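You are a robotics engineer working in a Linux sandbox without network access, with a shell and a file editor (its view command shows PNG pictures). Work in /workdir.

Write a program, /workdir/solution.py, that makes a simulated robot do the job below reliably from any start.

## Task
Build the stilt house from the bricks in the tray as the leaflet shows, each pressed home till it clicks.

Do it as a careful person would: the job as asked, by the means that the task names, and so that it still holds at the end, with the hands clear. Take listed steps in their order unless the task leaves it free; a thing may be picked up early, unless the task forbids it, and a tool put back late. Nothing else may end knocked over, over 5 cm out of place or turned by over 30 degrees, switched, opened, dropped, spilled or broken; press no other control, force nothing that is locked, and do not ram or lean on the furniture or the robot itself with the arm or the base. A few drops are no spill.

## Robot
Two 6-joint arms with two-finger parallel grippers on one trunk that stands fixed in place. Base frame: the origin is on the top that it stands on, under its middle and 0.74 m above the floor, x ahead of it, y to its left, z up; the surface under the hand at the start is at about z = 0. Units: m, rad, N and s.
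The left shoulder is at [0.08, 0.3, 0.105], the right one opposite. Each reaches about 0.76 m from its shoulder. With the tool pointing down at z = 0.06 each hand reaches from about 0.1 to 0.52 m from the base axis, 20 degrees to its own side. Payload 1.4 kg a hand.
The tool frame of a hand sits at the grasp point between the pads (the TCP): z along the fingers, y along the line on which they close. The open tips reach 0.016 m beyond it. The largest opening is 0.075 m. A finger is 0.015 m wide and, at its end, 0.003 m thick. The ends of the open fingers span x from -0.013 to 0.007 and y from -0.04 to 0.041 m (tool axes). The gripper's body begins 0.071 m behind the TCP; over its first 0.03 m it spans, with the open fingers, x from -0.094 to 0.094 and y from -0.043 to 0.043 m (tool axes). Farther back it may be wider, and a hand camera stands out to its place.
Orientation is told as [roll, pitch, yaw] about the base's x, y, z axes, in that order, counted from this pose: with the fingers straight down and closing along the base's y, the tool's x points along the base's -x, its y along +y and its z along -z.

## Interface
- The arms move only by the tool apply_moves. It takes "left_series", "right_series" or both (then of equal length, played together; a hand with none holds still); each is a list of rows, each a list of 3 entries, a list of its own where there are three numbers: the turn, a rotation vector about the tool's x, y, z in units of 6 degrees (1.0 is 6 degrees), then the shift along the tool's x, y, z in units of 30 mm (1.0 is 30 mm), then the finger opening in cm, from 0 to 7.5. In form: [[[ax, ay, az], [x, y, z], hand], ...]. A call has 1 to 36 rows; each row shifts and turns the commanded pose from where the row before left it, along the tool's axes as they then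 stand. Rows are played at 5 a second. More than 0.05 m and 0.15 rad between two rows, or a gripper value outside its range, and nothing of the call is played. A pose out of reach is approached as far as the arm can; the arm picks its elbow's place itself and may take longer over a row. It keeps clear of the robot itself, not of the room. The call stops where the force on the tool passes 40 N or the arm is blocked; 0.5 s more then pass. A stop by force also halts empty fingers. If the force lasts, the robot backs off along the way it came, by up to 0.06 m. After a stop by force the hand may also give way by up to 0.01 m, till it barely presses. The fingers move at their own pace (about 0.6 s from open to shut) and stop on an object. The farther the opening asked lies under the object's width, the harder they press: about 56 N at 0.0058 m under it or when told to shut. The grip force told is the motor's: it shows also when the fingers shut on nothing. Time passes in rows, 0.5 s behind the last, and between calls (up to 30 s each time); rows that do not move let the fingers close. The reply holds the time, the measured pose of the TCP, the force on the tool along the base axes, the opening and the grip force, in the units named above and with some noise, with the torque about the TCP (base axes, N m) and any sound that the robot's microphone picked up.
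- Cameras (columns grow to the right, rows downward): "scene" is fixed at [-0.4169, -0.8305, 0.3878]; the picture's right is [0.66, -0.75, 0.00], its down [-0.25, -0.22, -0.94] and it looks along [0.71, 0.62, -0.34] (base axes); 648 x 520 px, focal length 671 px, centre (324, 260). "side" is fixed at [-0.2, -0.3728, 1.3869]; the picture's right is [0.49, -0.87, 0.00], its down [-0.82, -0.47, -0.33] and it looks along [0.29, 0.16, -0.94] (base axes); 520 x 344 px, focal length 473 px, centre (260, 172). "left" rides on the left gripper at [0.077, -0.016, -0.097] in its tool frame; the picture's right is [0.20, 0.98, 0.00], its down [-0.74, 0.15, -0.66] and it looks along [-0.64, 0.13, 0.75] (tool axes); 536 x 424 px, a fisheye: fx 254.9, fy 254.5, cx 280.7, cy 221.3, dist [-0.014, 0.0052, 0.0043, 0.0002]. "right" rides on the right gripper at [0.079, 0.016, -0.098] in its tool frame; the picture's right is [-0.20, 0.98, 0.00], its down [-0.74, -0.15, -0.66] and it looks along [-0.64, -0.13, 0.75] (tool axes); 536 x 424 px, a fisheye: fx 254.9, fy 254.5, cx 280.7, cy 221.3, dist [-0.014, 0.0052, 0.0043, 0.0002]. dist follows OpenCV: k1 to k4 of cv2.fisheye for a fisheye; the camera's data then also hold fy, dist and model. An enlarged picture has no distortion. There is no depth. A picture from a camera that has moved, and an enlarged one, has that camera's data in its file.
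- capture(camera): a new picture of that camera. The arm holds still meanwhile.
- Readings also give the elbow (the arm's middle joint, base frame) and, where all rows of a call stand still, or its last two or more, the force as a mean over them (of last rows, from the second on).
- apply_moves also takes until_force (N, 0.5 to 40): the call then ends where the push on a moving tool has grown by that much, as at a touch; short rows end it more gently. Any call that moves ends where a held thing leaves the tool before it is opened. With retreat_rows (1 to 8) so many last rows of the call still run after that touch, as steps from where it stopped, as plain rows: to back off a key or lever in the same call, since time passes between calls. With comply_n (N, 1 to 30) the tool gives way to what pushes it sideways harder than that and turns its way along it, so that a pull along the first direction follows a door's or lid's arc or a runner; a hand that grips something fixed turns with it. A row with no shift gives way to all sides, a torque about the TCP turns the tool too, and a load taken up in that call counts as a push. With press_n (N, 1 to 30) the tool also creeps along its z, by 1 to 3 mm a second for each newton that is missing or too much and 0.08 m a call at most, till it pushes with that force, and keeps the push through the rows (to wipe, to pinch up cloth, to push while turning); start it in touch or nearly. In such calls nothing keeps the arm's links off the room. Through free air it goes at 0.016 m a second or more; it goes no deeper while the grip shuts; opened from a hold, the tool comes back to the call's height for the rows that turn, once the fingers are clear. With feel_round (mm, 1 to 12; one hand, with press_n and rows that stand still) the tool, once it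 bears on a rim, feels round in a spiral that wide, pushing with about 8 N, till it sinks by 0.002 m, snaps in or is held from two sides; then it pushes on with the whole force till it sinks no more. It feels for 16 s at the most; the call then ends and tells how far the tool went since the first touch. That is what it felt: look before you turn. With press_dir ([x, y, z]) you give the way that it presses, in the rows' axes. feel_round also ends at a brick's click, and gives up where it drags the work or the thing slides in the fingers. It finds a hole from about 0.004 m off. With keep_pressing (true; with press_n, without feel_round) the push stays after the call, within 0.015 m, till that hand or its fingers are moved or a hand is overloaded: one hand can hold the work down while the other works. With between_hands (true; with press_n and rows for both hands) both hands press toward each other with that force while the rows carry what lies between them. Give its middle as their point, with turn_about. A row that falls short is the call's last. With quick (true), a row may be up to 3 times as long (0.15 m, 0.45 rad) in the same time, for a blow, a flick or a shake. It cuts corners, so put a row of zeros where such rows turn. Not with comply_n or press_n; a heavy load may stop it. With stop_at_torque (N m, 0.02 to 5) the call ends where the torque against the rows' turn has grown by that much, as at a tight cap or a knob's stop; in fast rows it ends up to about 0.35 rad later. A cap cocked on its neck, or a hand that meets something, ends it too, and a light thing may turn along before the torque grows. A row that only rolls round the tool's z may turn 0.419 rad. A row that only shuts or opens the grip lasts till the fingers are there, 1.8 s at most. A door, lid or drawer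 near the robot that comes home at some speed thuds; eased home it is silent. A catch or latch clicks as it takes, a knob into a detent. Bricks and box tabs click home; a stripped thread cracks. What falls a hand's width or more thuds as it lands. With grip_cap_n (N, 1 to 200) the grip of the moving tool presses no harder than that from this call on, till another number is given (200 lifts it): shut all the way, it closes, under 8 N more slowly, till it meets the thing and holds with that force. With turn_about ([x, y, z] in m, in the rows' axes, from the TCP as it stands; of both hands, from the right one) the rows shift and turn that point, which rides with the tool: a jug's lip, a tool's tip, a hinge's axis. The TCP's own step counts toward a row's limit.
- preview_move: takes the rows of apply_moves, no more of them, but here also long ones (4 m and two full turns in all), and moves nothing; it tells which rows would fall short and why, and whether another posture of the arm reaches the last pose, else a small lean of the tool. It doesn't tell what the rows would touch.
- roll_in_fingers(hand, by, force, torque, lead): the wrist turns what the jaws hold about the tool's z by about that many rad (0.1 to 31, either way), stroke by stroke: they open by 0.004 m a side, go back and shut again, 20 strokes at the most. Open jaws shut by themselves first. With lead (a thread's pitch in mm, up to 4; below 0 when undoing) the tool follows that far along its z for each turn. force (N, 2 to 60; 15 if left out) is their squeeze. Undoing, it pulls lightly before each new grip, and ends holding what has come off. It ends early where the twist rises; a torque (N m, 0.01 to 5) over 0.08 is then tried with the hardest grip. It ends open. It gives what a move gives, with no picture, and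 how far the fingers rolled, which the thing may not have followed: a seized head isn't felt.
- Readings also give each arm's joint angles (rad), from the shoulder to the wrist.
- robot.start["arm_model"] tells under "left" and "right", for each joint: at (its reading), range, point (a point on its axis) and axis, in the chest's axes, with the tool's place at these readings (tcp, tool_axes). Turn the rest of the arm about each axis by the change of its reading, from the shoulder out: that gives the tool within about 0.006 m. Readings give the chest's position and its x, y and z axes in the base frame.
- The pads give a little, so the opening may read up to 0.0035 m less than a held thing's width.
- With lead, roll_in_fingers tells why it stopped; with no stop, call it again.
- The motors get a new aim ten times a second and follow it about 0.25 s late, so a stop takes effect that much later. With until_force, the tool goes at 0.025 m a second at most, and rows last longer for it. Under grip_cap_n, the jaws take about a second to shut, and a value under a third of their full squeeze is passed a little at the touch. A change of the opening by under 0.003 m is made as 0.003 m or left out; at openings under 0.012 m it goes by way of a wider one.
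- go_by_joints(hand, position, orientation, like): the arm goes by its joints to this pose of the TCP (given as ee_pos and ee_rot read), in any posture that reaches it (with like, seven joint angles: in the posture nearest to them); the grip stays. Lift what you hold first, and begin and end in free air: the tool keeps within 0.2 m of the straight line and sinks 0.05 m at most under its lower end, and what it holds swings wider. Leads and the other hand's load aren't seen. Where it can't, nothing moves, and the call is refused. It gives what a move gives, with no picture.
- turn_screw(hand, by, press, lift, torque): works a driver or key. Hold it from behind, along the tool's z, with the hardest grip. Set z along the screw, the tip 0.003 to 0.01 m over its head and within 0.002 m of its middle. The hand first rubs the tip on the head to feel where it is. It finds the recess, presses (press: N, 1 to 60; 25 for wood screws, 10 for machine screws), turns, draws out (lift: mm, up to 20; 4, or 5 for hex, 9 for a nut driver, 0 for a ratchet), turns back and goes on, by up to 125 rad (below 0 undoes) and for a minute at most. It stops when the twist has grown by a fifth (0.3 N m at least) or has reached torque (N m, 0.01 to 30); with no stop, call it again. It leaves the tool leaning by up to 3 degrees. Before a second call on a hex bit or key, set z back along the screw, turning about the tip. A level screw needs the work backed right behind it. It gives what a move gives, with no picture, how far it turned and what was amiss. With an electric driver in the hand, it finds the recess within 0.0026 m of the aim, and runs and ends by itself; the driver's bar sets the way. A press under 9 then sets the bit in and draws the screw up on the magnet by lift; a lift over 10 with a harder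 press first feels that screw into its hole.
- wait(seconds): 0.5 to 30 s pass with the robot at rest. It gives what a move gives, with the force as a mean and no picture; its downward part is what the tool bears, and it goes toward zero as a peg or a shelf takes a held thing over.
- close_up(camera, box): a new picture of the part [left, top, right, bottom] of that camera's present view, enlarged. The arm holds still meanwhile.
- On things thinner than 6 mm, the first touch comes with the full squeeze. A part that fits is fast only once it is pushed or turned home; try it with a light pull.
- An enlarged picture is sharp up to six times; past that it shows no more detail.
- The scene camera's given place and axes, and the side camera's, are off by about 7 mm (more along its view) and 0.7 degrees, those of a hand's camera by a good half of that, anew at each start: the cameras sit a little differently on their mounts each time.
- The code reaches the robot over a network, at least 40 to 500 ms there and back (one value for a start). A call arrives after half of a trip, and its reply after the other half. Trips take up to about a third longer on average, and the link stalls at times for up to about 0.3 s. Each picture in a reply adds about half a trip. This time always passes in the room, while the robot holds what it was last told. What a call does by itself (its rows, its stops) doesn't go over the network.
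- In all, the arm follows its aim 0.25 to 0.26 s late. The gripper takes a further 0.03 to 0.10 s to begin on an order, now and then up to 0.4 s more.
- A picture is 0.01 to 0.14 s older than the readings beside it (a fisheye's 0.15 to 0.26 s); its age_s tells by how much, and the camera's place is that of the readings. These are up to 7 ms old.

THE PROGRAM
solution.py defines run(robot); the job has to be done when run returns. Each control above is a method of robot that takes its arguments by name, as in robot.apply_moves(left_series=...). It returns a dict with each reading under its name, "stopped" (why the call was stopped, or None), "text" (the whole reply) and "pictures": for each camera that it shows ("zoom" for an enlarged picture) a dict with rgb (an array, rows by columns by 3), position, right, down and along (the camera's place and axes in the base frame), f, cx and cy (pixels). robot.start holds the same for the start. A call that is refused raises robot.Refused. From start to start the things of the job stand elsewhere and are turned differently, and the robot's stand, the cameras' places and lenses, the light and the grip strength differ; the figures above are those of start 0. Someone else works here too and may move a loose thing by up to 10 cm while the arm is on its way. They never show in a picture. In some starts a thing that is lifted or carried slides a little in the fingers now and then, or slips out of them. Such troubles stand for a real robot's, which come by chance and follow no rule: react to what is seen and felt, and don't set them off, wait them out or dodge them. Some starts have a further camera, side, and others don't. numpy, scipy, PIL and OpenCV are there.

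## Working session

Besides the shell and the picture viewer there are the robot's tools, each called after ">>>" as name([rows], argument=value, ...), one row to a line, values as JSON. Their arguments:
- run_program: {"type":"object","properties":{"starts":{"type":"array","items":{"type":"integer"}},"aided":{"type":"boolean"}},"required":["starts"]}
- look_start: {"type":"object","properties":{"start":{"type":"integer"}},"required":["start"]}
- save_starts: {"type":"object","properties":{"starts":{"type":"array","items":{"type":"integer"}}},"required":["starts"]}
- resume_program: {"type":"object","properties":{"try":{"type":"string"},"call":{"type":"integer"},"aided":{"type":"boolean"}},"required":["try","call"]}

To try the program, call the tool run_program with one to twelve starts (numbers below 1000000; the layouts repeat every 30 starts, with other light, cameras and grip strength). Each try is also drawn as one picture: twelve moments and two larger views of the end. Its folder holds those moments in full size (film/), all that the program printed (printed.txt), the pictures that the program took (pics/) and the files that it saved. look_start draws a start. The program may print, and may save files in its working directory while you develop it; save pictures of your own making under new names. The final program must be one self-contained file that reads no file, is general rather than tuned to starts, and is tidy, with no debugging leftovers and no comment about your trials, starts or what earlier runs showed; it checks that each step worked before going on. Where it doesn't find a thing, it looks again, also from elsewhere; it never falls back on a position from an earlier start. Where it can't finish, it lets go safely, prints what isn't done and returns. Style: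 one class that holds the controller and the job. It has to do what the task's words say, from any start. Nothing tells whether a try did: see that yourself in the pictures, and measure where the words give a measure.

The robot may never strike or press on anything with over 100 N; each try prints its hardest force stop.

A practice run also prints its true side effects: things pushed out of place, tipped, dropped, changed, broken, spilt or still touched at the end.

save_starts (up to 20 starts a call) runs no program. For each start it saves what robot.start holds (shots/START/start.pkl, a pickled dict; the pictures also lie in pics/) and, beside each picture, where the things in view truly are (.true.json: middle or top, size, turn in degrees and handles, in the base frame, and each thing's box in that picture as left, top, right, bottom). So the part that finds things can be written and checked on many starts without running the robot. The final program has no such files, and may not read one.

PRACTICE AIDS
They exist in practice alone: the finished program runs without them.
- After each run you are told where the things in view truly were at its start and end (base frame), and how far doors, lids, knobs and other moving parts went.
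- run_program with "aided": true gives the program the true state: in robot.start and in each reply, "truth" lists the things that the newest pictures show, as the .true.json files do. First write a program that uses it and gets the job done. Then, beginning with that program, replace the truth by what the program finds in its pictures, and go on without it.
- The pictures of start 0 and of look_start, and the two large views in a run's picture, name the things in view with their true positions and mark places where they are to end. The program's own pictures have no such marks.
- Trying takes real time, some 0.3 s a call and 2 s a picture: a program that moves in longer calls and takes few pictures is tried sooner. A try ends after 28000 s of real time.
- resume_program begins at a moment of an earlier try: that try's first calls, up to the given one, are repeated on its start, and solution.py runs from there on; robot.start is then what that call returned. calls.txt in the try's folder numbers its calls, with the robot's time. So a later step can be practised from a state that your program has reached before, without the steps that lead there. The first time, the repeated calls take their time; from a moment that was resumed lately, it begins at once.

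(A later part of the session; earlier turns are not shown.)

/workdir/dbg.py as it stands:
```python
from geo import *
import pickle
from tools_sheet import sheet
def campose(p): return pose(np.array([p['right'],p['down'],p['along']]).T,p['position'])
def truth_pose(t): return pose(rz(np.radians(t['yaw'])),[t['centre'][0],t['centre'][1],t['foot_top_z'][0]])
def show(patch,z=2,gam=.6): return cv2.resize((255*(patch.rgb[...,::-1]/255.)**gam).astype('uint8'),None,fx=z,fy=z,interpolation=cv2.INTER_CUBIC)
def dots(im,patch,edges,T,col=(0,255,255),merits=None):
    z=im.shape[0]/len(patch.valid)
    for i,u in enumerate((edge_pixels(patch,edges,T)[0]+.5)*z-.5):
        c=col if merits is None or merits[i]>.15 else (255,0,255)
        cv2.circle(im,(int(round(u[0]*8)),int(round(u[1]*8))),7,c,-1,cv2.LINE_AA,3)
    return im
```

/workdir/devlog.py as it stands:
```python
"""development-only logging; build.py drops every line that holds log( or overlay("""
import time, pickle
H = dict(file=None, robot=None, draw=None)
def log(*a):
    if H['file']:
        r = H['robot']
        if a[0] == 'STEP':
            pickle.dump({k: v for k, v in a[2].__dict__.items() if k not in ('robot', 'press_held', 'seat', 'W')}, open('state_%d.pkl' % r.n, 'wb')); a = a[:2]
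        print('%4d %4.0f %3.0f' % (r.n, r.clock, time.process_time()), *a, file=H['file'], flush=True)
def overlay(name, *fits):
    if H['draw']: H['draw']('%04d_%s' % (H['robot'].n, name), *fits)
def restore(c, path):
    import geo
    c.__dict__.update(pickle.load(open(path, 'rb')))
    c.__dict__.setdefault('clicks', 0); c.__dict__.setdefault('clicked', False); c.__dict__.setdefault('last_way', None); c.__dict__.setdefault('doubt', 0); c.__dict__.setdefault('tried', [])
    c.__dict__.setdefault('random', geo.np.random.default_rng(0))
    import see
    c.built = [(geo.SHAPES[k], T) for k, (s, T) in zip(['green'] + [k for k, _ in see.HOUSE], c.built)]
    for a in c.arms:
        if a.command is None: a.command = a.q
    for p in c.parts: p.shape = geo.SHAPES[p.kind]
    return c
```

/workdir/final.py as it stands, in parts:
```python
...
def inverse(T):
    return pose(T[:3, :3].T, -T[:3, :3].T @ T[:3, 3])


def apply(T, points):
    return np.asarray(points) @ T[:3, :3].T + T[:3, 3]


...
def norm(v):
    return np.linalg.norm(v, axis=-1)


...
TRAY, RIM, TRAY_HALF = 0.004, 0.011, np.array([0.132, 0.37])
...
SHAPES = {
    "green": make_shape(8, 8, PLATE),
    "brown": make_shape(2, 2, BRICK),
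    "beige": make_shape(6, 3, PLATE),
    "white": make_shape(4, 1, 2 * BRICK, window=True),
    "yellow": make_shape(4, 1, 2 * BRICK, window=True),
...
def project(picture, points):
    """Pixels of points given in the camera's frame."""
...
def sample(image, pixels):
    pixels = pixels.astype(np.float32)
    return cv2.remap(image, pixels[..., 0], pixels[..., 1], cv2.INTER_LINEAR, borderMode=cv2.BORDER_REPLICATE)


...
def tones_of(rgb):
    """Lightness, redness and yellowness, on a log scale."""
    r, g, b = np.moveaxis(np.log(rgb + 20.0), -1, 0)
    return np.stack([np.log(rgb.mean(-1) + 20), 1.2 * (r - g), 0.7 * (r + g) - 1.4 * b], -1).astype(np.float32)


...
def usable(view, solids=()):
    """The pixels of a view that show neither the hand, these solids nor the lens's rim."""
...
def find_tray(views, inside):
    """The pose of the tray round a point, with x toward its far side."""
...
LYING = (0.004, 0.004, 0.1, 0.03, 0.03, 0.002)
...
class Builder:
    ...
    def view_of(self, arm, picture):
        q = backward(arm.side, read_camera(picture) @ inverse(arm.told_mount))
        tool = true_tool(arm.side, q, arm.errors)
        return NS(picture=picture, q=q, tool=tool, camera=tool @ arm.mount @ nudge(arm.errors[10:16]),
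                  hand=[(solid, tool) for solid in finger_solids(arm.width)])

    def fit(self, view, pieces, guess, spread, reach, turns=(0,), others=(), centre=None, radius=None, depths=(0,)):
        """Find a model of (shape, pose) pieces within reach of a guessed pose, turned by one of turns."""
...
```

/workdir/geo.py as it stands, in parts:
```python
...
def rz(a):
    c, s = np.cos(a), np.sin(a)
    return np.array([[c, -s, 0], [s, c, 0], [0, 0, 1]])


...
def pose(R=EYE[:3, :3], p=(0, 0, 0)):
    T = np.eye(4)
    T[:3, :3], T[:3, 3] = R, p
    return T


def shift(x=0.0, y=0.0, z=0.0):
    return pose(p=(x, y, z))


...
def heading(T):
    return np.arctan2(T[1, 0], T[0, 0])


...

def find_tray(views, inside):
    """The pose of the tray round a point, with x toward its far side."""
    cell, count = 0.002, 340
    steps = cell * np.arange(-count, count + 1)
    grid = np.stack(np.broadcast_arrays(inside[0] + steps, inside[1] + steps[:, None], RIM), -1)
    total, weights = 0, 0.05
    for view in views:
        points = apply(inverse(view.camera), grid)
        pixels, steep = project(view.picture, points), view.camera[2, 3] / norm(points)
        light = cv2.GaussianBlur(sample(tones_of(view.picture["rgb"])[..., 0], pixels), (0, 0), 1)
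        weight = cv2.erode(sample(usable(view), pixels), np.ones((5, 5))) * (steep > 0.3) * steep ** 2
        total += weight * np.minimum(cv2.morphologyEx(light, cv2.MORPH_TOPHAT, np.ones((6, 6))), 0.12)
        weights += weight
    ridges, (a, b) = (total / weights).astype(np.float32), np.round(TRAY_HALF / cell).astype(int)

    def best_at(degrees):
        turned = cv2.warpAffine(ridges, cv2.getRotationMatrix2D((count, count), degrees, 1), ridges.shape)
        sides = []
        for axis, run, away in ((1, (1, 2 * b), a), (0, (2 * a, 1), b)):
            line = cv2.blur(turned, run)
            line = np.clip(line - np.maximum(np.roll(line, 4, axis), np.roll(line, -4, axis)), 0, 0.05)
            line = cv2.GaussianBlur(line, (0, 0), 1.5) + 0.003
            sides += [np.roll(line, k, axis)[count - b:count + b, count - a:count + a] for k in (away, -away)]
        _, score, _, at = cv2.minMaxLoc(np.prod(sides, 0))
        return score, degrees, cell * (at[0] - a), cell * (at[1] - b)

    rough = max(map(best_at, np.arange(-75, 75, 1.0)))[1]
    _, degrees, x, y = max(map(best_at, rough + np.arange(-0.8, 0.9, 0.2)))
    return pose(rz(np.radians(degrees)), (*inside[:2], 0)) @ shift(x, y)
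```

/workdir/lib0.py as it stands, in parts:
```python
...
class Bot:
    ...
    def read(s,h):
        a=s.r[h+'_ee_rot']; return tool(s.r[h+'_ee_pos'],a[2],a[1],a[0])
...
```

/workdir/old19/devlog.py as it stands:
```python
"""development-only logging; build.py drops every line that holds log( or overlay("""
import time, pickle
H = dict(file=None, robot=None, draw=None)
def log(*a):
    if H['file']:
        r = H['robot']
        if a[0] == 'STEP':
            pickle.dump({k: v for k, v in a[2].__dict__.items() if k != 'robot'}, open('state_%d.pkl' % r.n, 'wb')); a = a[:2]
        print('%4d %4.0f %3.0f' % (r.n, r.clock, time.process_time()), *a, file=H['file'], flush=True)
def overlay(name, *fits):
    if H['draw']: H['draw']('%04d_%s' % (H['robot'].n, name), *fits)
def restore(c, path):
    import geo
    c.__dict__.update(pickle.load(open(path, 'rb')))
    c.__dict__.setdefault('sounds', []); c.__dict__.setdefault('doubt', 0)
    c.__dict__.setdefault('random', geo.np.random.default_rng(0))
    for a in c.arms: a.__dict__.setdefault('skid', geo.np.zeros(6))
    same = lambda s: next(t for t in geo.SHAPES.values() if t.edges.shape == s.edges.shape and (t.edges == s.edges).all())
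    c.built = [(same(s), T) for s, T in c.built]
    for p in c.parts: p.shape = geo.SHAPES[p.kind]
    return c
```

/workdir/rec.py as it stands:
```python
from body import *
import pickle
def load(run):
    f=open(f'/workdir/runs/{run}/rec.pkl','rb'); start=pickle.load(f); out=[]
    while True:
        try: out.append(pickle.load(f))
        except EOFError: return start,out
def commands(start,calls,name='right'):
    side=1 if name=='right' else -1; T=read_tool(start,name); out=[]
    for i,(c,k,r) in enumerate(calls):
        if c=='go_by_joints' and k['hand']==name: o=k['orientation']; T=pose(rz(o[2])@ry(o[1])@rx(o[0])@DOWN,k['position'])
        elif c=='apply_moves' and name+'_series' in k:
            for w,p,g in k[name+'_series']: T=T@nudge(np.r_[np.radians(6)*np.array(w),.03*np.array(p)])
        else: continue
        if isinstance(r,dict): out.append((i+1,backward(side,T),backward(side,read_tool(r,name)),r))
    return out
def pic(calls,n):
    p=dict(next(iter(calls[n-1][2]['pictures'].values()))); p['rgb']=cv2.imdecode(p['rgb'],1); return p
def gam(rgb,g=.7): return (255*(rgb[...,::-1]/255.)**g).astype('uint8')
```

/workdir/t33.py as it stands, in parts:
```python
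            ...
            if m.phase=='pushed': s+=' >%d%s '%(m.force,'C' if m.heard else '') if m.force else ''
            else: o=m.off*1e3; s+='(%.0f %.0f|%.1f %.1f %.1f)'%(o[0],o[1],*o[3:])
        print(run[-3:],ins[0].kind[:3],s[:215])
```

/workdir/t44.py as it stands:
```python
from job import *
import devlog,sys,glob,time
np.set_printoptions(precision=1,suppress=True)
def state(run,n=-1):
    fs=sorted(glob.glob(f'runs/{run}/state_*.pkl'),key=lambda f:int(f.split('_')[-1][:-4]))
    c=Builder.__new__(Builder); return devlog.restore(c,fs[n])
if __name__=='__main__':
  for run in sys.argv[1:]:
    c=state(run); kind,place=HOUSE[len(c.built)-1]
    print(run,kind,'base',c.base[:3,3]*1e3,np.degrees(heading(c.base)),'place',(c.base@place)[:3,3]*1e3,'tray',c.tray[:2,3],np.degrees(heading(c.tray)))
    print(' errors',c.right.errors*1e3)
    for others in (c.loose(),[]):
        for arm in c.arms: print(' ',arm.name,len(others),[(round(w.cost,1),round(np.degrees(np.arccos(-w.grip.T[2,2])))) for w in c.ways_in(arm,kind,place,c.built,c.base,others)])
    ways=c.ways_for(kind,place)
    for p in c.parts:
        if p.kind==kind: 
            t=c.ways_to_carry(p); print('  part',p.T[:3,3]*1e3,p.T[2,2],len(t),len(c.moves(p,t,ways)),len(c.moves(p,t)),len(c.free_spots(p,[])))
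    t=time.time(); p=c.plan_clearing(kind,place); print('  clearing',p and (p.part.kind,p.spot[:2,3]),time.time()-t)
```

>>> run_program(starts=[187])

```text
start 187: the program ran to its end; ended at 1025 s after 662 calls; force stops 0; side effects: none; picture: runs/032_start187/film.png
truly, at the start (base frame, m): green base plate middle [0.338, -0.226, 0.009], turned 20.0 degrees; brown two-by-two brick middle [0.303, -0.523, 0.016], turned 92.0 degrees; brown two-by-two brick middle [0.234, -0.444, 0.016], turned 40.0 degrees; brown two-by-two brick middle [0.436, 0.014, 0.016], turned 67.0 degrees; brown two-by-two brick middle [0.304, -0.381, 0.016], turned -159.0 degrees; beige three-by-six building plate middle [0.389, -0.49, 0.009], turned 137.0 degrees; beige three-by-six building plate middle [0.37, 0.071, 0.009], turned -89.0 degrees; white one-by-four window frame middle [0.088, 0.053, 0.021], turned 135.0 degrees; white one-by-four window frame middle [0.295, -0.446, 0.025], turned -89.0 degrees; yellow one-by-four window frame middle [0.276, -0.01, 0.025], turned -62.0 degrees; yellow one-by-four window frame middle [0.231, 0.088, 0.025], turned 87.0 degrees; red three-by-four sloped brick middle [0.404, -0.378, 0.016], turned -124.0 degrees; red three-by-four sloped brick middle [0.399, -0.067, 0.016], turned -123.0 degrees; black two-by-four building plate middle [0.144, -0.528, 0.005], turned 98.0 degrees; grey two-by-two sloped brick middle [0.239, -0.368, 0.016], turned 91.0 degrees; blue two-by-two brick middle [0.285, 0.072, 0.016], turned 145.0 degrees
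truly, at the end (base frame, m): green base plate middle [0.339, -0.227, 0.009], turned 21.0 degrees; brown two-by-two brick middle [0.326, -0.283, 0.022], turned 111.0 degrees; brown two-by-two brick middle [0.363, -0.201, 0.022], turned 111.0 degrees; brown two-by-two brick middle [0.304, -0.223, 0.022], turned 21.0 degrees; brown two-by-two brick middle [0.386, -0.26, 0.022], turned -159.0 degrees; beige three-by-six building plate middle [0.367, -0.233, 0.035], turned 111.0 degrees; beige three-by-six building plate middle [0.322, -0.25, 0.035], turned 111.0 degrees; white one-by-four window frame middle [0.342, -0.234, 0.057], turned -159.0 degrees; white one-by-four window frame middle [0.359, -0.279, 0.057], turned 21.0 degrees; yellow one-by-four window frame middle [0.313, -0.271, 0.057], turned -69.0 degrees; yellow one-by-four window frame middle [0.388, -0.243, 0.057], turned -69.0 degrees; red three-by-four sloped brick middle [0.373, -0.248, 0.086], turned 21.0 degrees; red three-by-four sloped brick middle [0.328, -0.265, 0.086], turned -159.0 degrees; black two-by-four building plate middle [0.351, -0.257, 0.099], turned 111.0 degrees; grey two-by-two sloped brick middle [0.322, -0.182, 0.022], turned 111.0 degrees; blue two-by-two brick middle [0.277, -0.199, 0.022], turned 111.0 degrees
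The house is built.
```

```bash
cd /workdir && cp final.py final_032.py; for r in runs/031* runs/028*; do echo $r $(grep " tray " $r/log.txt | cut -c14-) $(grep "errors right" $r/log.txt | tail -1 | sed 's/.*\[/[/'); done
cat > t46.py <<'EOF'
from t44 import *
from rec import load,pic
import geo
def views_of(run):
    c=state(run,0); start,calls=load(run); vs=[]
    for i,(name,k,r) in enumerate(calls[:60]):
        if name=='capture':
            arm=c.right if k['camera']=='right' else c.left; arm.width=0
            vs.append(c.view_of(arm,pic(calls,i+1)))
            if len(vs)==12: break
    return c,vs
def ridge(views,inside):
    cell, count = 0.002, 340
    steps = cell * np.arange(-count, count + 1)
    grid = np.stack(np.broadcast_arrays(inside[0] + steps, inside[1] + steps[:, None], RIM), -1)
    total, weights,col = 0, 0.05,0
    for view in views:
        points = apply(inverse(view.camera), grid)
        pixels, steep = project(view.picture, points), view.camera[2, 3] / norm(points)
        light = cv2.GaussianBlur(sample(tones_of(view.picture["rgb"])[..., 0], pixels), (0, 0), 1)
        weight = cv2.erode(sample(usable(view), pixels), np.ones((5, 5))) * (steep > 0.3) * steep ** 2
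        total += weight * np.minimum(cv2.morphologyEx(light, cv2.MORPH_TOPHAT, np.ones((6, 6))), 0.12)
        col=col+weight[...,None]*sample(view.picture['rgb'],pixels)
        weights += weight
    return total/weights,col/weights[...,None]
if __name__=='__main__':
    ims=[]
    for run in sys.argv[1:]:
        c,vs=views_of(run); p=c.base[:3,3]; R,col=ridge(vs,p)
        T=find_tray(vs,p); print(run,T[:2,3]*1e3,c.tray[:2,3]*1e3)
        a=np.dstack([np.clip(R*3000,0,255)]*3).astype('uint8'); b=np.ascontiguousarray(np.clip(col[...,::-1]*1.2,0,255).astype('uint8'))
        cs=(apply(T,[(x*TRAY_HALF[0],y*TRAY_HALF[1],0) for x,y in((1,1),(1,-1),(-1,-1),(-1,1))])[:,:2]-p[:2])/.002+340
        cv2.polylines(b,[cs.astype(np.int32)],True,(0,0,255),1)
        ims.append(np.hstack([a[80:620,170:500],b[80:620,170:500]]))
    cv2.imwrite('v/a.jpg',np.hstack(ims))
EOF
python3 t46.py 031_start150 031_start159
```

```text
runs/031_start144 tray [ 431.12 -151.28] 45.4 [ 354.31 -129.94 4. ]
runs/031_start150 tray [ 200.23 -219.99] 0.9999999999999998 [ 311.55 -200.89 4. ]
runs/031_start152 tray [ 352.26 -224.73] -0.40000000000000013 [ 313.32 -264.81 4. ]
runs/031_start154 tray [ 298.91 -332.19] 1.1999999999999997 [ 259.03 -358.85 4. ]
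runs/031_start157 tray [ 349.5 -206.61] 0.5999999999999999 [ 357.04 -225.24 4. ]
runs/031_start159 tray [ 201.69 -268.01] 2.5999999999999996 [ 315.63 -245.75 4. ]
runs/031_start161 tray [ 303.26 -151.9 ] 0.7999999999999998 [ 334.68 -152.76 4. ]
runs/031_start163 tray [ 336.67 -121.83] -2.220446049250313e-16 [ 364.94 -148.6 4. ]
runs/031_start165 tray [ 298.28 -169.55] -2.220446049250313e-16 [ 332. -200.85 4. ]
runs/031_start170 tray [ 348.36 -138. ] -2.220446049250313e-16 [ 382.26 -190.54 4. ]
runs/028_start126 tray [ 317.73 -112.47] 0.5999999999999999 [ 363.38 -112.73 4. ]
runs/028_start139 tray [ 283.16 -226.16] -2.220446049250313e-16 [ 259.08 -282.52 4. ]
runs/028_start142 tray [ 330.82 -171.46] -2.220446049250313e-16 [ 282.39 -194.36 4. ]
runs/028_start145 tray [ 283.57 -316.1 ] 0.39999999999999974 [ 287.04 -332.07 4. ]
runs/028_start147 tray [330.66 -69.13] -2.220446049250313e-16 [350.71 -95.79 4. ]
runs/028_start148 tray [ 348.53 -145.47] 0.7999999999999998 [ 381.11 -183.85 4. ]
031_start150 [ 200.2 -220. ] [ 200.2 -220. ]
031_start159 [ 279.3 -285.5] [ 201.7 -268. ]
```

View /workdir/v/a.jpg

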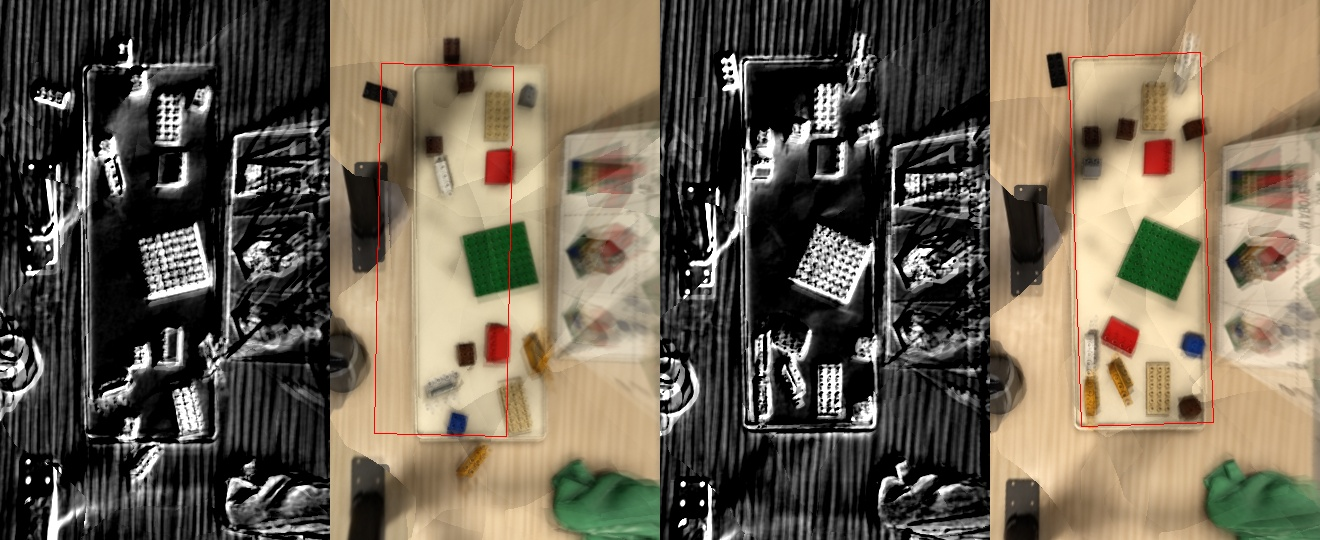

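```bash
cd /workdir && python3 - <<'EOF'
s=open('geo.py').read()
i=s.index('def find_tray')
s=s[:i]+'''def find_tray(views, inside):
    """The pose of the tray round the base plate's middle, with x toward its far side.

    Seen from above, each of its sides is a bright ridge at which the colour changes.
    """
    cell, count = 0.002, 340
    steps = cell * np.arange(-count, count + 1)
    grid = np.stack(np.broadcast_arrays(inside[0] + steps, inside[1] + steps[:, None], RIM), -1)
    total, weights = 0, 0.05
    for view in views:
        points, free, tones = apply(inverse(view.camera), grid), usable(view), tones_of(view.picture["rgb"])
        pixels, steep = project(view.picture, points), view.camera[2, 3] / norm(points)
        light, redness, _ = cv2.split(cv2.GaussianBlur(sample(tones, pixels), (0, 0), 1))
        ridges = np.minimum(cv2.morphologyEx(light, cv2.MORPH_TOPHAT, np.ones((6, 6))), 0.12)
        weight = (cv2.erode(sample(free, pixels), np.ones((5, 5))) * (steep > 0.3) * steep ** 2)[..., None]
        total, weights = total + weight * np.dstack([ridges, redness, 0 * light + 1]), weights + weight
    ridges, redness, seen = cv2.split((total / weights).astype(np.float32))
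    redness = np.clip(redness - seen * np.median(redness[seen > 0.8]), -0.13, 0.13)
    (a, b), (c, d) = np.round([TRAY_HALF / cell, (TRAY_HALF - 0.05) / cell]).astype(int)

    def best_at(degrees):
        turned = cv2.warpAffine(np.dstack([ridges, redness]), cv2.getRotationMatrix2D((count, count), degrees, 1), ridges.shape)
        sides = []
        for axis, run, away in ((1, (1, 2 * b), a), (0, (2 * a, 1), b)):
            line, hue = cv2.split(cv2.blur(turned, run))
            line = np.clip(line - np.maximum(np.roll(line, 4, axis), np.roll(line, -4, axis)), 0, 0.05)
            change = np.abs(sum(np.roll(hue, k, axis) - np.roll(hue, -k, axis) for k in (3, 5, 7))) / 3
            line = (cv2.GaussianBlur(line, (0, 0), 1.5) + 0.005) * (change + 0.01)
            sides += [np.roll(line, k, axis)[count - d:count + d, count - c:count + c] for k in (away, -away)]
        _, score, _, at = cv2.minMaxLoc(np.prod(sides, 0, float))
        return score, degrees, cell * (at[0] - c), cell * (at[1] - d)

    rough = max(map(best_at, np.arange(-75, 75, 1.0)))[1]
    _, degrees, x, y = max(map(best_at, rough + np.arange(-0.8, 0.9, 0.2)))
    return pose(rz(np.radians(degrees)), (*inside[:2], 0)) @ shift(x, y)
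'''
s=s.replace("points, free, tones = apply(inverse(view.camera), grid), usable(view), tones_of(view.picture[\"rgb\"])","points, free, tones = apply(inverse(view.camera), grid), usable(view), tones_of(view.picture[\"rgb\"])")
open('geo.py','w').write(s)
EOF
cat > t47.py <<'EOF'
from t46 import *
ims=[]
runs=sorted(glob.glob('runs/031*')+glob.glob('runs/028*')+glob.glob('runs/019*'))
for run in runs:
    run=run[5:]
    try: c,vs=views_of(run)
    except Exception as e: print(run,'skip',e); continue
    p=c.base[:3,3]; R,col=ridge(vs,p); t=time.time()
    T=find_tray(vs,p); print(run,(T[:2,3]-c.tray[:2,3])*1e3,'%.1f %.1f'%(np.degrees(heading(T)),np.degrees(heading(c.tray))),'%.1fs'%(time.time()-t))
    b=np.ascontiguousarray(np.clip(col[...,::-1]*1.2,0,255).astype('uint8'))
    cs=(apply(T,[(x*TRAY_HALF[0],y*TRAY_HALF[1],0) for x,y in((1,1),(1,-1),(-1,-1),(-1,1))])[:,:2]-p[:2])/.002+340
    cv2.polylines(b,[cs.astype(np.int32)],True,(0,0,255),1)
    im=b[110:570,225:435]; cv2.putText(im,run[-3:],(2,18),0,.6,(255,0,0),2); ims.append(im)
ims+=[0*ims[0]]*(-len(ims)%9)
cv2.imwrite('v/a.jpg',np.vstack([np.hstack(ims[i:i+9]) for i in range(0,len(ims),9)]))
EOF
timeout 560 python3 t47.py
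```

```text
019_start106 [  0. -16.] -0.0 -0.0 2.4s
019_start107 [-15.1 -15.8] -0.0 -2.0 2.7s
019_start108 [  0.2 -14. ] 0.6 0.8 2.6s
019_start109 [-14.   0.] -0.0 -0.0 2.6s
019_start110 [0. 0.] -0.0 -0.0 2.5s
019_start111 [0.2 0.1] -0.0 -0.2 2.4s
019_start112 [0. 0.] -0.0 -0.0 2.6s
019_start113 [0. 0.] 1.0 1.0 2.6s
019_start115 [-13.8 -16.1] 0.6 0.6 2.3s
019_start116 [0. 2.] -0.4 -0.4 2.5s
019_start117 [0. 0.] -0.0 -0.0 2.6s
019_start118 [  0.3 -16. ] 1.2 1.2 2.7s
028_start126 [0. 0.] 0.6 0.6 2.5s
028_start139 [-13.7 -14.1] -0.4 -0.0 2.5s
028_start142 [0. 0.] -0.0 -0.0 2.4s
028_start145 [0. 0.] 0.4 0.4 2.5s
028_start147 [0. 0.] -0.0 -0.0 2.5s
028_start148 [  0.3 -18. ] 0.8 0.8 2.6s
031_start144 [-1.4  1.4] 45.4 45.4 2.3s
031_start150 [69.7  2. ] -0.0 1.0 2.5s
031_start152 [ -0.1 -18. ] -0.4 -0.4 2.6s
031_start154 [-0.  2.] 1.2 1.2 2.5s
031_start157 [ -1.8 -16. ] 0.4 0.6 2.7s
031_start159 [ 68.8 -14.4] -0.4 2.6 2.9s
031_start161 [ -1.8 -16. ] 0.8 0.8 2.4s
031_start163 [0. 0.] -0.0 -0.0 2.7s
031_start165 [0. 0.] -0.0 -0.0 2.6s
031_start170 [ 0. -2.] -0.0 -0.0 2.4s
```

View /workdir/v/a.jpg

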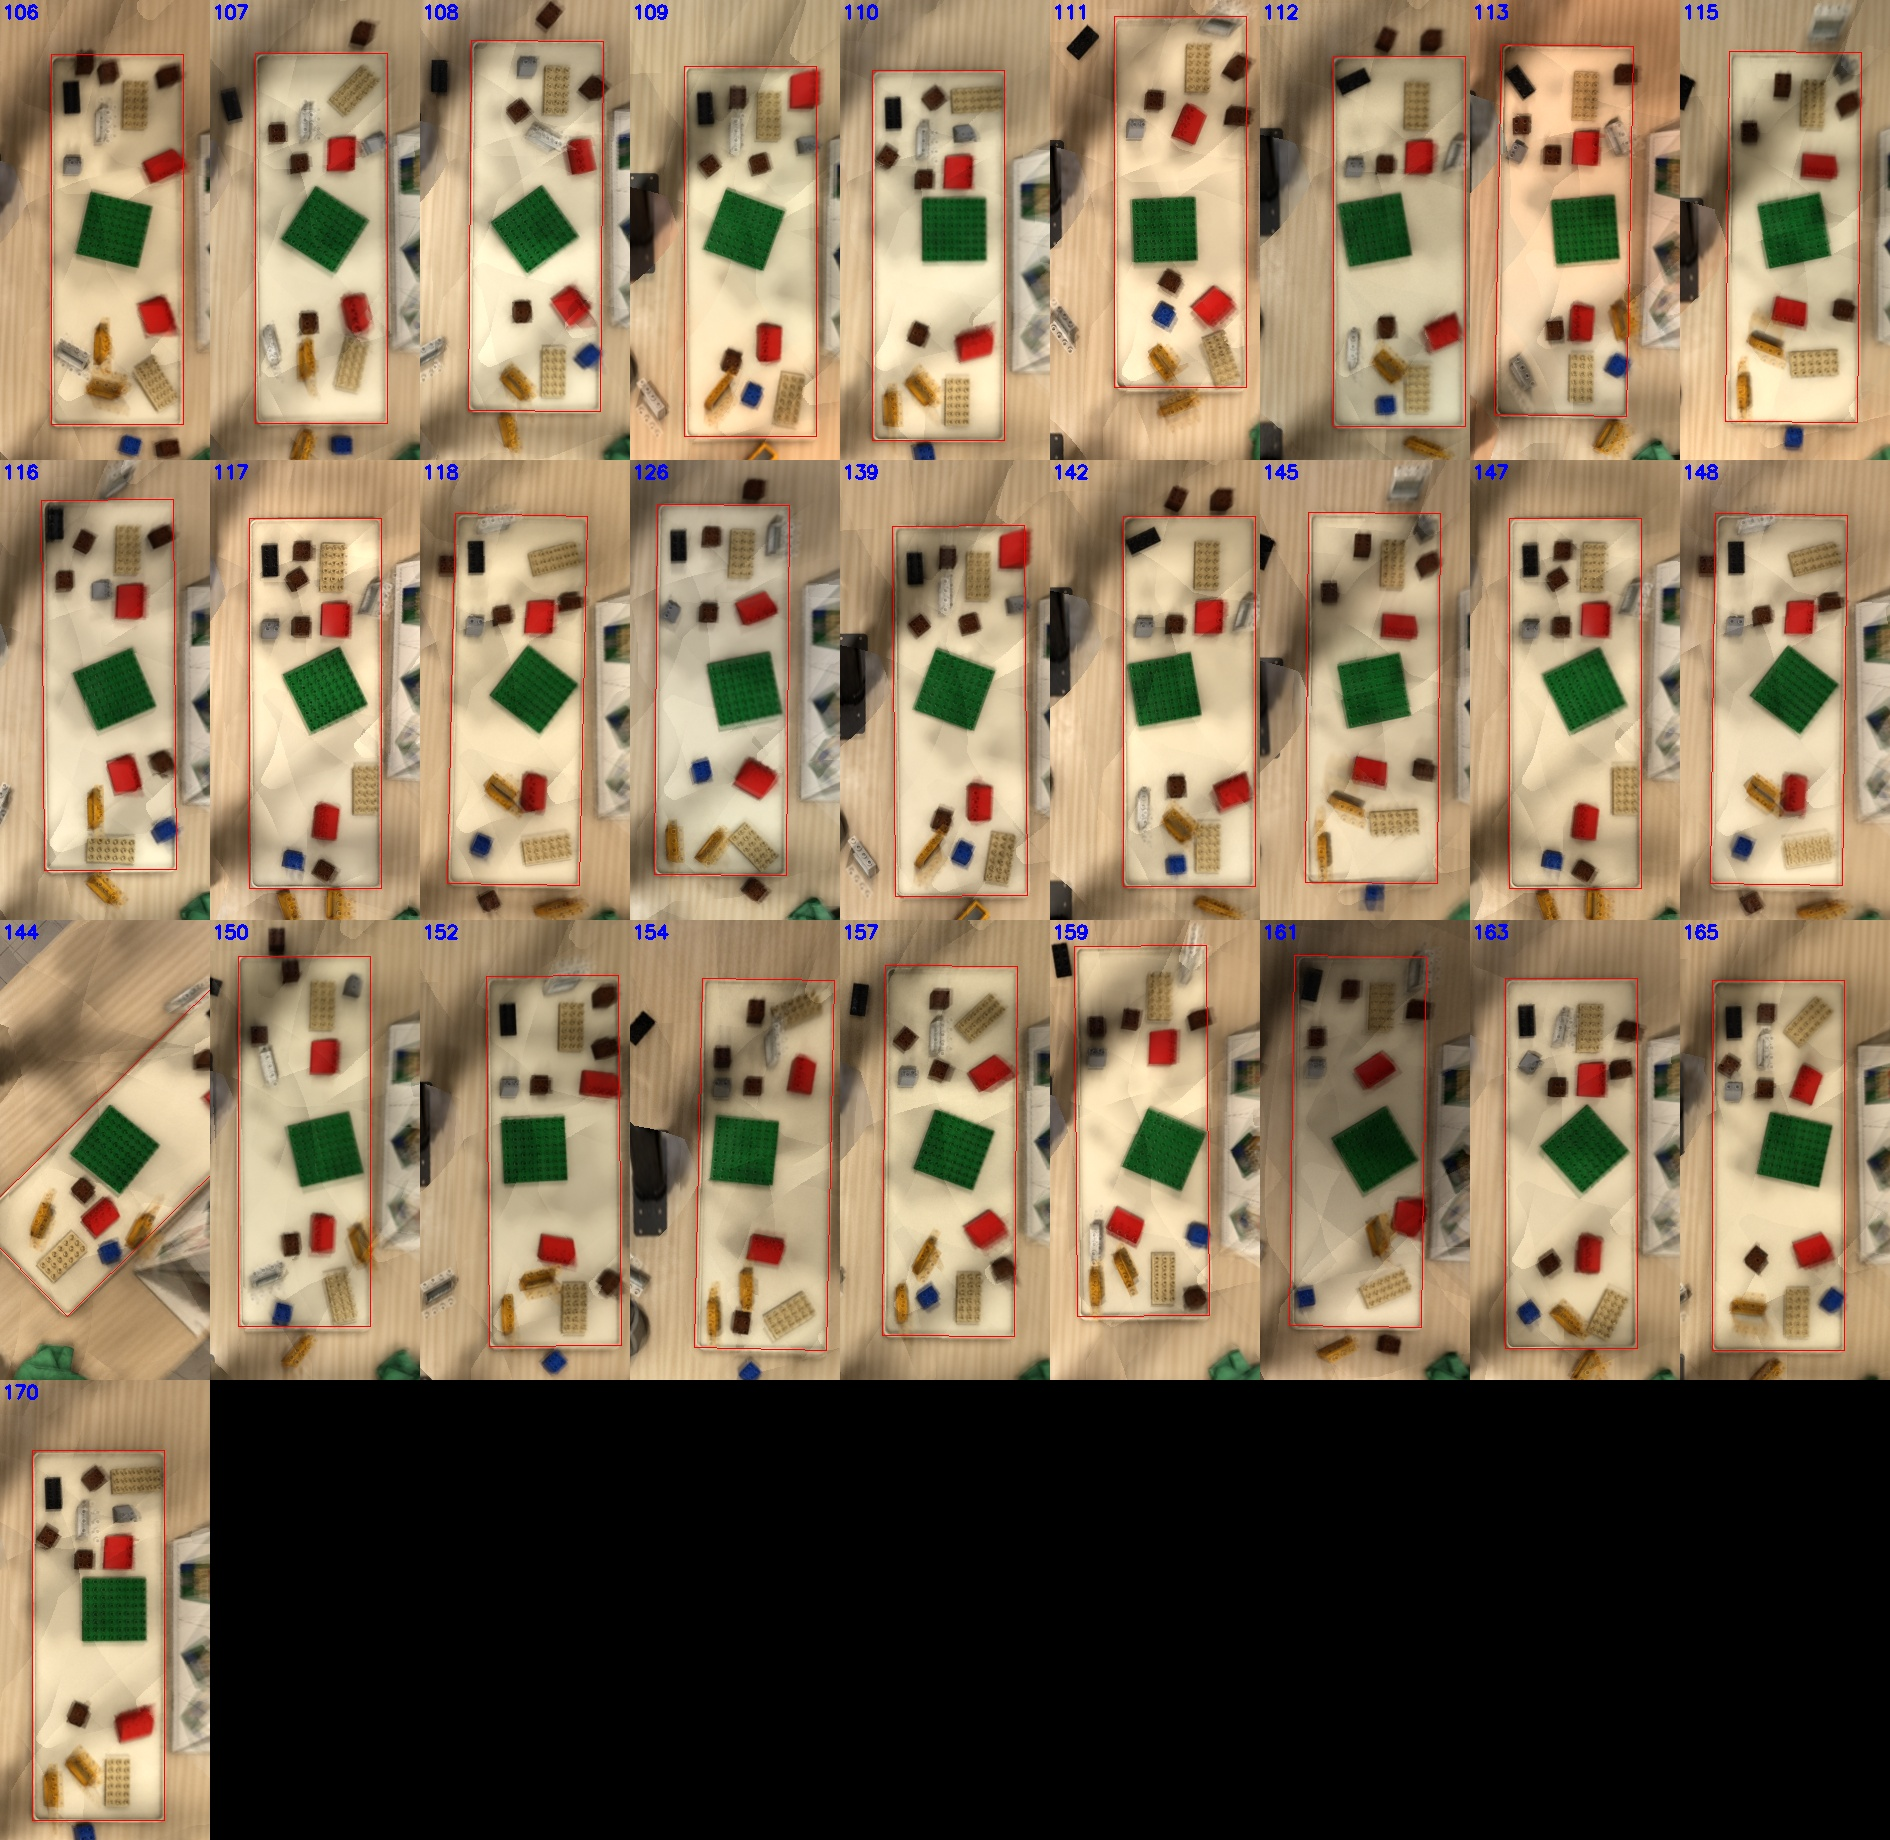

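```bash
cd /workdir; grep -h "blob" runs/031*/log.txt runs/028*/log.txt | grep -v "np.float64(1.0)" | cut -c1-150 | head -50; echo; grep "blob black" runs/031_start161/log.txt | cut -c1-150| head -5;  grep "blob red" runs/031_start150/log.txt | cut -c1-150; awk '$1>=525 && $1<=560' runs/031_start161/log.txt | cut -c1-150
```

```text
  75  104   8       blob white [ 41. 527.  27.] size 0.31 spread -0.013 ('0.21', np.float64(-0.0), array([1.  , 0.29]))
  82  108  10       blob white [375. 398.  27.] size 0.44 spread -0.001 ('0.25', np.float64(-0.0), array([0.66, 0.46]))
  98  128  12       blob white [ 195. -506.   27.] size 0.54 spread 0.059 ('0.12', np.float64(-1.0), array([1.  , 0.31]))
 218  294  23       blob white [376. 397.  27.] size 0.43 spread -0.002 ('0.31', np.float64(-0.0), array([0.67, 0.45]))
 281  381  30       blob white [ 37. 529.  27.] size 0.33 spread -0.012 ('0.21', np.float64(-0.0), array([1.  , 0.32]))
 288  385  31       blob white [373. 399.  27.] size 0.46 spread 0.003 ('0.30', np.float64(-0.0), array([0.68, 0.44]))
 292  390  33       blob white [430. 335.  27.] size 0.35 spread 0.000 ('0.49', np.float64(-0.0), array([0.  , 0.35]))
 316  430  35       blob white [ 184. -496.   27.] size 0.43 spread 0.036 ('0.15', np.float64(-0.0), array([1., 0.]))
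  81  101   9       blob white [226. 458.  27.] size 0.63 spread -0.002 ('0.20', np.float64(0.0), array([1.  , 0.57]))
  86  106  10       blob white [369. 133.  27.] size 0.37 spread -0.001 ('0.19', np.float64(-1.0), array([1. , 0.3]))
  92  112  11       blob white [296. 460.  27.] size 0.51 spread -0.005 ('0.51', np.float64(0.0), array([0.41, 0.01]))
  95  116  12       blob white [249. 597.  27.] size 0.37 spread -0.011 ('0.39', np.float64(-1.0), array([1.  , 0.02]))
 176  214  23       blob white [224. 459.  27.] size 0.61 spread -0.002 ('0.20', np.float64(0.0), array([1.  , 0.57]))
 180  219  24       blob white [369. 131.  27.] size 0.39 spread -0.001 ('0.19', np.float64(-1.0), array([1.  , 0.24]))
 186  225  25       blob white [293. 462.  27.] size 0.52 spread -0.003 ('0.47', np.float64(-0.0), array([0.42, 0.01]))
 189  229  26       blob white [250. 596.  27.] size 0.32 spread -0.013 ('0.38', np.float64(-1.0), array([1., 0.]))
 193  233  27       blob red [ 309. -385.   16.] size 1.02 spread 0.002 ('0.59', np.float64(-0.9), array([0.95, 0.92]))
 250  306  34       blob white [225. 457.  27.] size 0.59 spread -0.002 ('0.20', np.float64(-0.0), array([1.  , 0.61]))
 254  311  35       blob white [367. 129.  27.] size 0.39 spread 0.000 ('0.13', np.float64(-1.0), array([1.  , 0.21]))
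 260  318  36       blob white [295. 462.  27.] size 0.51 spread -0.004 ('0.43', np.float64(-0.0), array([0.34, 0.01]))
 263  321  37       blob white [250. 595.  27.] size 0.35 spread -0.011 ('0.38', np.float64(-1.0), array([1.  , 0.01]))
 276  342  39       blob white [117. 593.  27.] size 0.31 spread -0.011 ('0.21', np.float64(-1.0), array([1.  , 0.42]))
 280  347  40       blob red [ 308. -388.   16.] size 1.03 spread 0.002 ('0.59', np.float64(-0.9), array([0.96, 0.91]))
  80  127   9       blob white [232. 450.  27.] size 0.62 spread 0.000 ('0.23', np.float64(-1.0), array([1.  , 0.52]))
  83  134  10       blob grey [120.  19.  16.] size 0.45 spread 0.004 ('0.27', np.float64(0.0), array([1.  , 0.21]))
  92  144  11       blob white [308. 456.  27.] size 0.46 spread -0.004 ('0.40', np.float64(-1.0), array([0.86, 0.1 ]))
  95  149  12       blob white [263. 602.  27.] size 0.31 spread -0.011 ('0.19', np.float64(-0.0), array([1. , 0.3]))
 105  155  14       blob white [ -61. -524.   27.] size 0.61 spread 0.032 ('0.17', np.float64(-0.0), array([0.61, 0.5 ]))
 216  357  24       blob white [234. 449.  27.] size 0.61 spread -0.001 ('0.23', np.float64(-1.0), array([1.  , 0.48]))
 219  364  25       blob grey [121.  19.  16.] size 0.49 spread 0.006 ('0.25', np.float64(-0.8), array([1. , 0.3]))
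 228  374  27       blob white [310. 455.  27.] size 0.47 spread -0.005 ('0.40', np.float64(-1.0), array([0.83, 0.12]))
 231  379  28       blob white [263. 602.  27.] size 0.31 spread -0.011 ('0.19', np.float64(-0.0), array([1. , 0.3]))
 239  385  29       blob white [ -63. -526.   27.] size 0.58 spread 0.027 ('0.18', np.float64(-0.0), array([0.59, 0.52]))
 517  906  52       blob yellow [307. -24.  27.] size 1.52 spread 0.005 ('0.54', np.float64(0.0), array([1.  , 0.49]))
  72   98   8       blob beige [309. 374.   8.] size 0.35 spread 0.033 ('0.31', np.float64(-1.0), array([1.  , 0.24]))
  73   98   8       blob white [112. 400.  27.] size 0.40 spread -0.013 ('0.47', np.float64(-0.0), array([0.8 , 0.02]))
  77  103   9       blob white [226. 456.  27.] size 0.30 spread -0.011 ('0.22', np.float64(0.0), array([1.  , 0.29]))
  90  114  11       blob white [299. 464.  27.] size 0.35 spread -0.010 ('0.42', np.float64(0.0), array([0.96, 0.  ]))
  91  114  12       blob white [387.  49.  27.] size 0.38 spread 0.004 ('0.21', np.float64(0.0), array([0. , 0.5]))
  94  119  13       blob beige [344. 391.   8.] size 0.64 spread 0.041 ('0.35', np.float64(0.0), array([1.  , 0.63]))
  96  119  14       blob white [255. 595.  27.] size 0.38 spread -0.010 ('0.22', np.float64(0.0), array([1.  , 0.22]))
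 104  125  16       blob white [-113. -609.   27.] size 0.72 spread 0.024 ('0.16', np.float64(0.0), array([1.  , 0.06]))
  80  103   8       blob white [233. 447.  27.] size 0.65 spread -0.001 ('0.25', np.float64(-1.0), array([1. , 0.5]))
  83  108   9       blob grey [105.  54.  16.] size 0.38 spread 0.003 ('0.27', np.float64(0.0), array([1. , 0.3]))
  92  114  11       blob white [306. 450.  27.] size 0.56 spread -0.002 ('0.32', np.float64(-1.0), array([0.96, 0.24]))
  95  118  12       blob white [262. 600.  27.] size 0.33 spread -0.010 ('0.18', np.float64(-0.0), array([1.  , 0.32]))
 106  122  14       blob white [ -51. -525.   27.] size 0.77 spread 0.039 ('0.20', np.float64(0.0), array([0.76, 0.53]))
  75  107   9       blob white [113. 411.  27.] size 0.38 spread -0.013 ('0.22', np.float64(-1.0), array([0.99, 0.36]))
  92  126  11       blob white [254. 602.  27.] size 0.32 spread -0.011 ('0.39', np.float64(-1.0), array([1., 0.]))
 233  347  22       blob white [113. 412.  27.] size 0.41 spread -0.013 ('0.22', np.float64(0.0), array([0.97, 0.49]))

 102  136  14       blob black [ 211. -481.    8.] size 0.80 spread -0.001 ('0.64', np.float64(-1.0), array([1.  , 0.79]))
 110  146  16       blob black [ 416. -434.    8.] size 0.33 spread -0.010 ('0.16', np.float64(1.0), array([0.98, 0.29]))
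 577  998  56       blob black [ 261. -440.    8.] size 0.99 spread 0.001 ('0.77', np.float64(-1.0), array([1. , 0.9]))
 622 1077  62       blob black [ 280. -443.    8.] size 0.89 spread 0.000 ('0.59', np.float64(-1.0), array([1.  , 0.83]))
 653 1133  65       blob black [ 284. -421.    8.] size 0.65 spread -0.003 ('0.24', np.float64(1.0), array([0.79, 0.85]))
  77  101   8       blob red [303.  -2.  16.] size 0.38 spread -0.002 ('0.33', np.float64(1.0), array([0.56, 0.74]))
  89  110  10       blob red [307. -28.  16.] size 0.79 spread 0.004 ('0.60', np.float64(1.0), array([0.99, 0.84]))
  99  120  13       blob red [ 309. -385.   16.] size 1.02 spread 0.003 ('0.40', np.float64(1.0), array([0.95, 0.9 ]))
 118  137  16       blob red [ 535. -370.   16.] size 0.35 spread -0.004 ('0.38', np.float64(1.0), array([1.  , 0.31]))
 172  214  22       blob red [301.  -2.  16.] size 0.35 spread -0.005 ('0.35', np.float64(1.0), array([0.  , 0.75]))
 183  222  24       blob red [307. -26.  16.] size 0.78 spread 0.004 ('0.59', np.float64(1.0), array([0.98, 0.84]))
 193  233  27       blob red [ 309. -385.   16.] size 1.02 spread 0.002 ('0.59', np.float64(-0.9), array([0.95, 0.92]))
 211  250  30       blob red [ 535. -370.   16.] size 0.35 spread -0.004 ('0.37', np.float64(1.0), array([1.  , 0.31]))
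 246  306  33       blob red [303.  -2.  16.] size 0.36 spread -0.004 ('0.35', np.float64(1.0), array([0. , 0.8]))
 257  315  35       blob red [307. -26.  16.] size 0.77 spread 0.004 ('0.59', np.float64(1.0), array([0.95, 0.84]))
 280  347  40       blob red [ 308. -388.   16.] size 1.03 spread 0.002 ('0.59', np.float64(-0.9), array([0.96, 0.91]))
 298  364  43       blob red [ 534. -370.   16.] size 0.35 spread -0.003 ('0.37', np.float64(1.0), array([1.  , 0.31]))
 525  886  44    inspect 0.43 0.47 [ 0.86 -4.8  -0.89 -0.28  0.03 -0.38] house [ 0.29 -0.68  0.53  2.26]
 525  886  44 SET red 1 -0.4
 525  886  44 STEP 13
 525  886  46 PLAN black ('black', 'right', array([ 237.6 , -462.84]), array([ 210.96, -482.35]), np.float64(4.4), 'lean 180')
 528  893  46    rows 0.64 0.48 201 201
 528  893  46    locate 0.64 [ -0.11   0.1  -10.66  -4.75  -1.54  -1.11]
 530  896  46    locate 0.64 [-0.27  0.02  1.08 -1.19  0.72 -0.43]
 531  899  46    rehearse [ 2.59 -4.62 -1.19 -0.89 -0.25  1.28]
 532  902  46    at grip [ 2.05 -6.21  0.91 -1.11 -0.44  6.3 ]
 532  902  46 TROUBLE the fingers don't get down round a part None None
 537  909  48    rows 0.44 0.29 3173 3201
 537  909  48    house 0.44 [-0.84 -4.24  8.9  -0.49 -2.61 -1.67]
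 542  919  48       blob blue [ 246. -797.   16.] size 0.31 spread 0.002 ('0.14', np.float64(1.0), array([0., 0.]))
 542  919  50 PLAN black ('black', 'right', array([ 237.6 , -462.84]), array([ 205.02, -483.16]), np.float64(5.1), 'lean 180')
 545  925  51    rows 0.67 0.53 193 172
 545  925  51    locate 0.67 [-0.08  0.08 -1.59  1.12 -1.05  0.2 ]
 547  928  51    locate 0.64 [-0.24  0.07  1.91 -0.95  1.    0.31]
 548  931  51    rehearse [-0.72 -0.55  5.22 -0.25 -0.36  0.52]
 549  934  51    at grip [ 3.52 -3.35  5.64 -1.02  0.36  5.64]
 550  937  51    at grip [ 2.74 -6.23 -0.43 -1.47 -0.21  5.51]
 551  941  51    at grip [ 0.94 -6.14  1.55 -1.66  0.26  5.31]
 552  942  51    width 30.7 of 31.6 54.6
 555  946  51    rows 0.69 0.35 130 111
 555  946  51    held 0.69 [  0.3  -18.2   -2.3    2.    -0.69   0.17]
 558  953  51 PLAN black ('black', 'right', array([ 257.6 , -459.43]), array([ 237.6 , -462.84]), np.float64(3.9), 'lean 148')
```

```bash
cd /workdir && cat > t48.py <<'EOF'
from t44 import *
from rec import load,pic
from dbg import *
ims=[]
for run,n,kind,centre in (('031_start161',102,'black',(.211,-.481,.008)),('031_start161',528,'black',(.211,-.481,.008)),('031_start150',193,'red',(.309,-.385,.016)),('031_start150',99,'red',(.309,-.385,.016))):
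    c=state(run,0); start,calls=load(run); arm=c.right; arm.width=0 if n<500 else 0.045
    view=c.view_of(arm,pic(calls,n)); shape=SHAPES[kind]; fits=[]
    for rest in shape.rests:
        turns=np.arange(0,2*np.pi/(1 if fits else shape.turns),np.radians(9))
        f=c.fit(view,[(shape,rest)],shift(*centre[:2],TRAY),LYING,0.012,turns); fits.append(f)
        st=f.edges[:,6:].any(1)
        print(run,n,kind,'z %.1f'%rest[2,2],'%.2f'%f.score,f.count,'studs %.2f (%d) lines %.2f'%(f.merits[st].mean() if st.any() else 0,st.sum(),f.merits[~st].mean()),f.T[:3,3]*1e3,round(np.degrees(heading(f.T))))
    for f in (fits[0],max(fits[1:],key=lambda f:f.score)):
        ims.append(cv2.resize(dots(show(f.patch,2),f.patch,f.edges,f.T,merits=f.merits),(400,400),interpolation=cv2.INTER_AREA))
cv2.imwrite('v/a.jpg',np.vstack([np.hstack(ims[0::2]),np.hstack(ims[1::2])]))
EOF
python3 t48.py
```

```text
031_start161 102 black z 1.0 0.38 450 studs 0.19 (249) lines 0.62 [ 211.1 -482.6    5.8] 102
031_start161 102 black z 0.0 0.22 261 studs 0.01 (60) lines 0.28 [ 216.2 -474.     4. ] 103
031_start161 102 black z -1.0 0.63 201 studs 0.00 (0) lines 0.63 [ 211.  -482.4    2. ] 102
031_start161 528 black z 1.0 0.38 449 studs 0.16 (248) lines 0.65 [ 206.2 -483.9    5.2] 102
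031_start161 528 black z 0.0 0.18 336 studs 0.07 (135) lines 0.25 [ 223.  -482.4    4.6] -71
031_start161 528 black z -1.0 0.59 201 studs 0.00 (0) lines 0.59 [ 206.2 -483.6    2. ] 102
031_start150 193 red z 1.0 0.40 355 studs 0.41 (127) lines 0.39 [ 310.5 -385.2    4.7] -177
031_start150 193 red z 0.0 0.16 196 studs 0.00 (0) lines 0.16 [ 299.3 -386.7    3.8] 179
031_start150 193 red z 0.0 0.21 199 studs 0.00 (5) lines 0.22 [ 297.2 -379.4    4.1] 93
031_start150 193 red z 0.0 0.21 199 studs 0.00 (5) lines 0.21 [ 297.2 -378.8    4. ] -87
031_start150 193 red z -0.9 0.59 196 studs 0.00 (0) lines 0.59 [ 309.6 -385.5    5.7] 3
031_start150 99 red z 1.0 0.40 355 studs 0.41 (127) lines 0.39 [ 311.2 -385.5    4.9] -177
031_start150 99 red z 0.0 0.17 240 studs 0.00 (0) lines 0.17 [ 298.2 -387.5    3.3] -160
031_start150 99 red z 0.0 0.11 200 studs 0.00 (5) lines 0.12 [ 299.2 -378.3    3.8] 98
031_start150 99 red z 0.0 0.21 199 studs 0.00 (5) lines 0.21 [ 298.2 -379.4    3.7] -87
031_start150 99 red z -0.9 0.58 196 studs 0.00 (0) lines 0.58 [ 310.3 -385.8    5.7] 3
```

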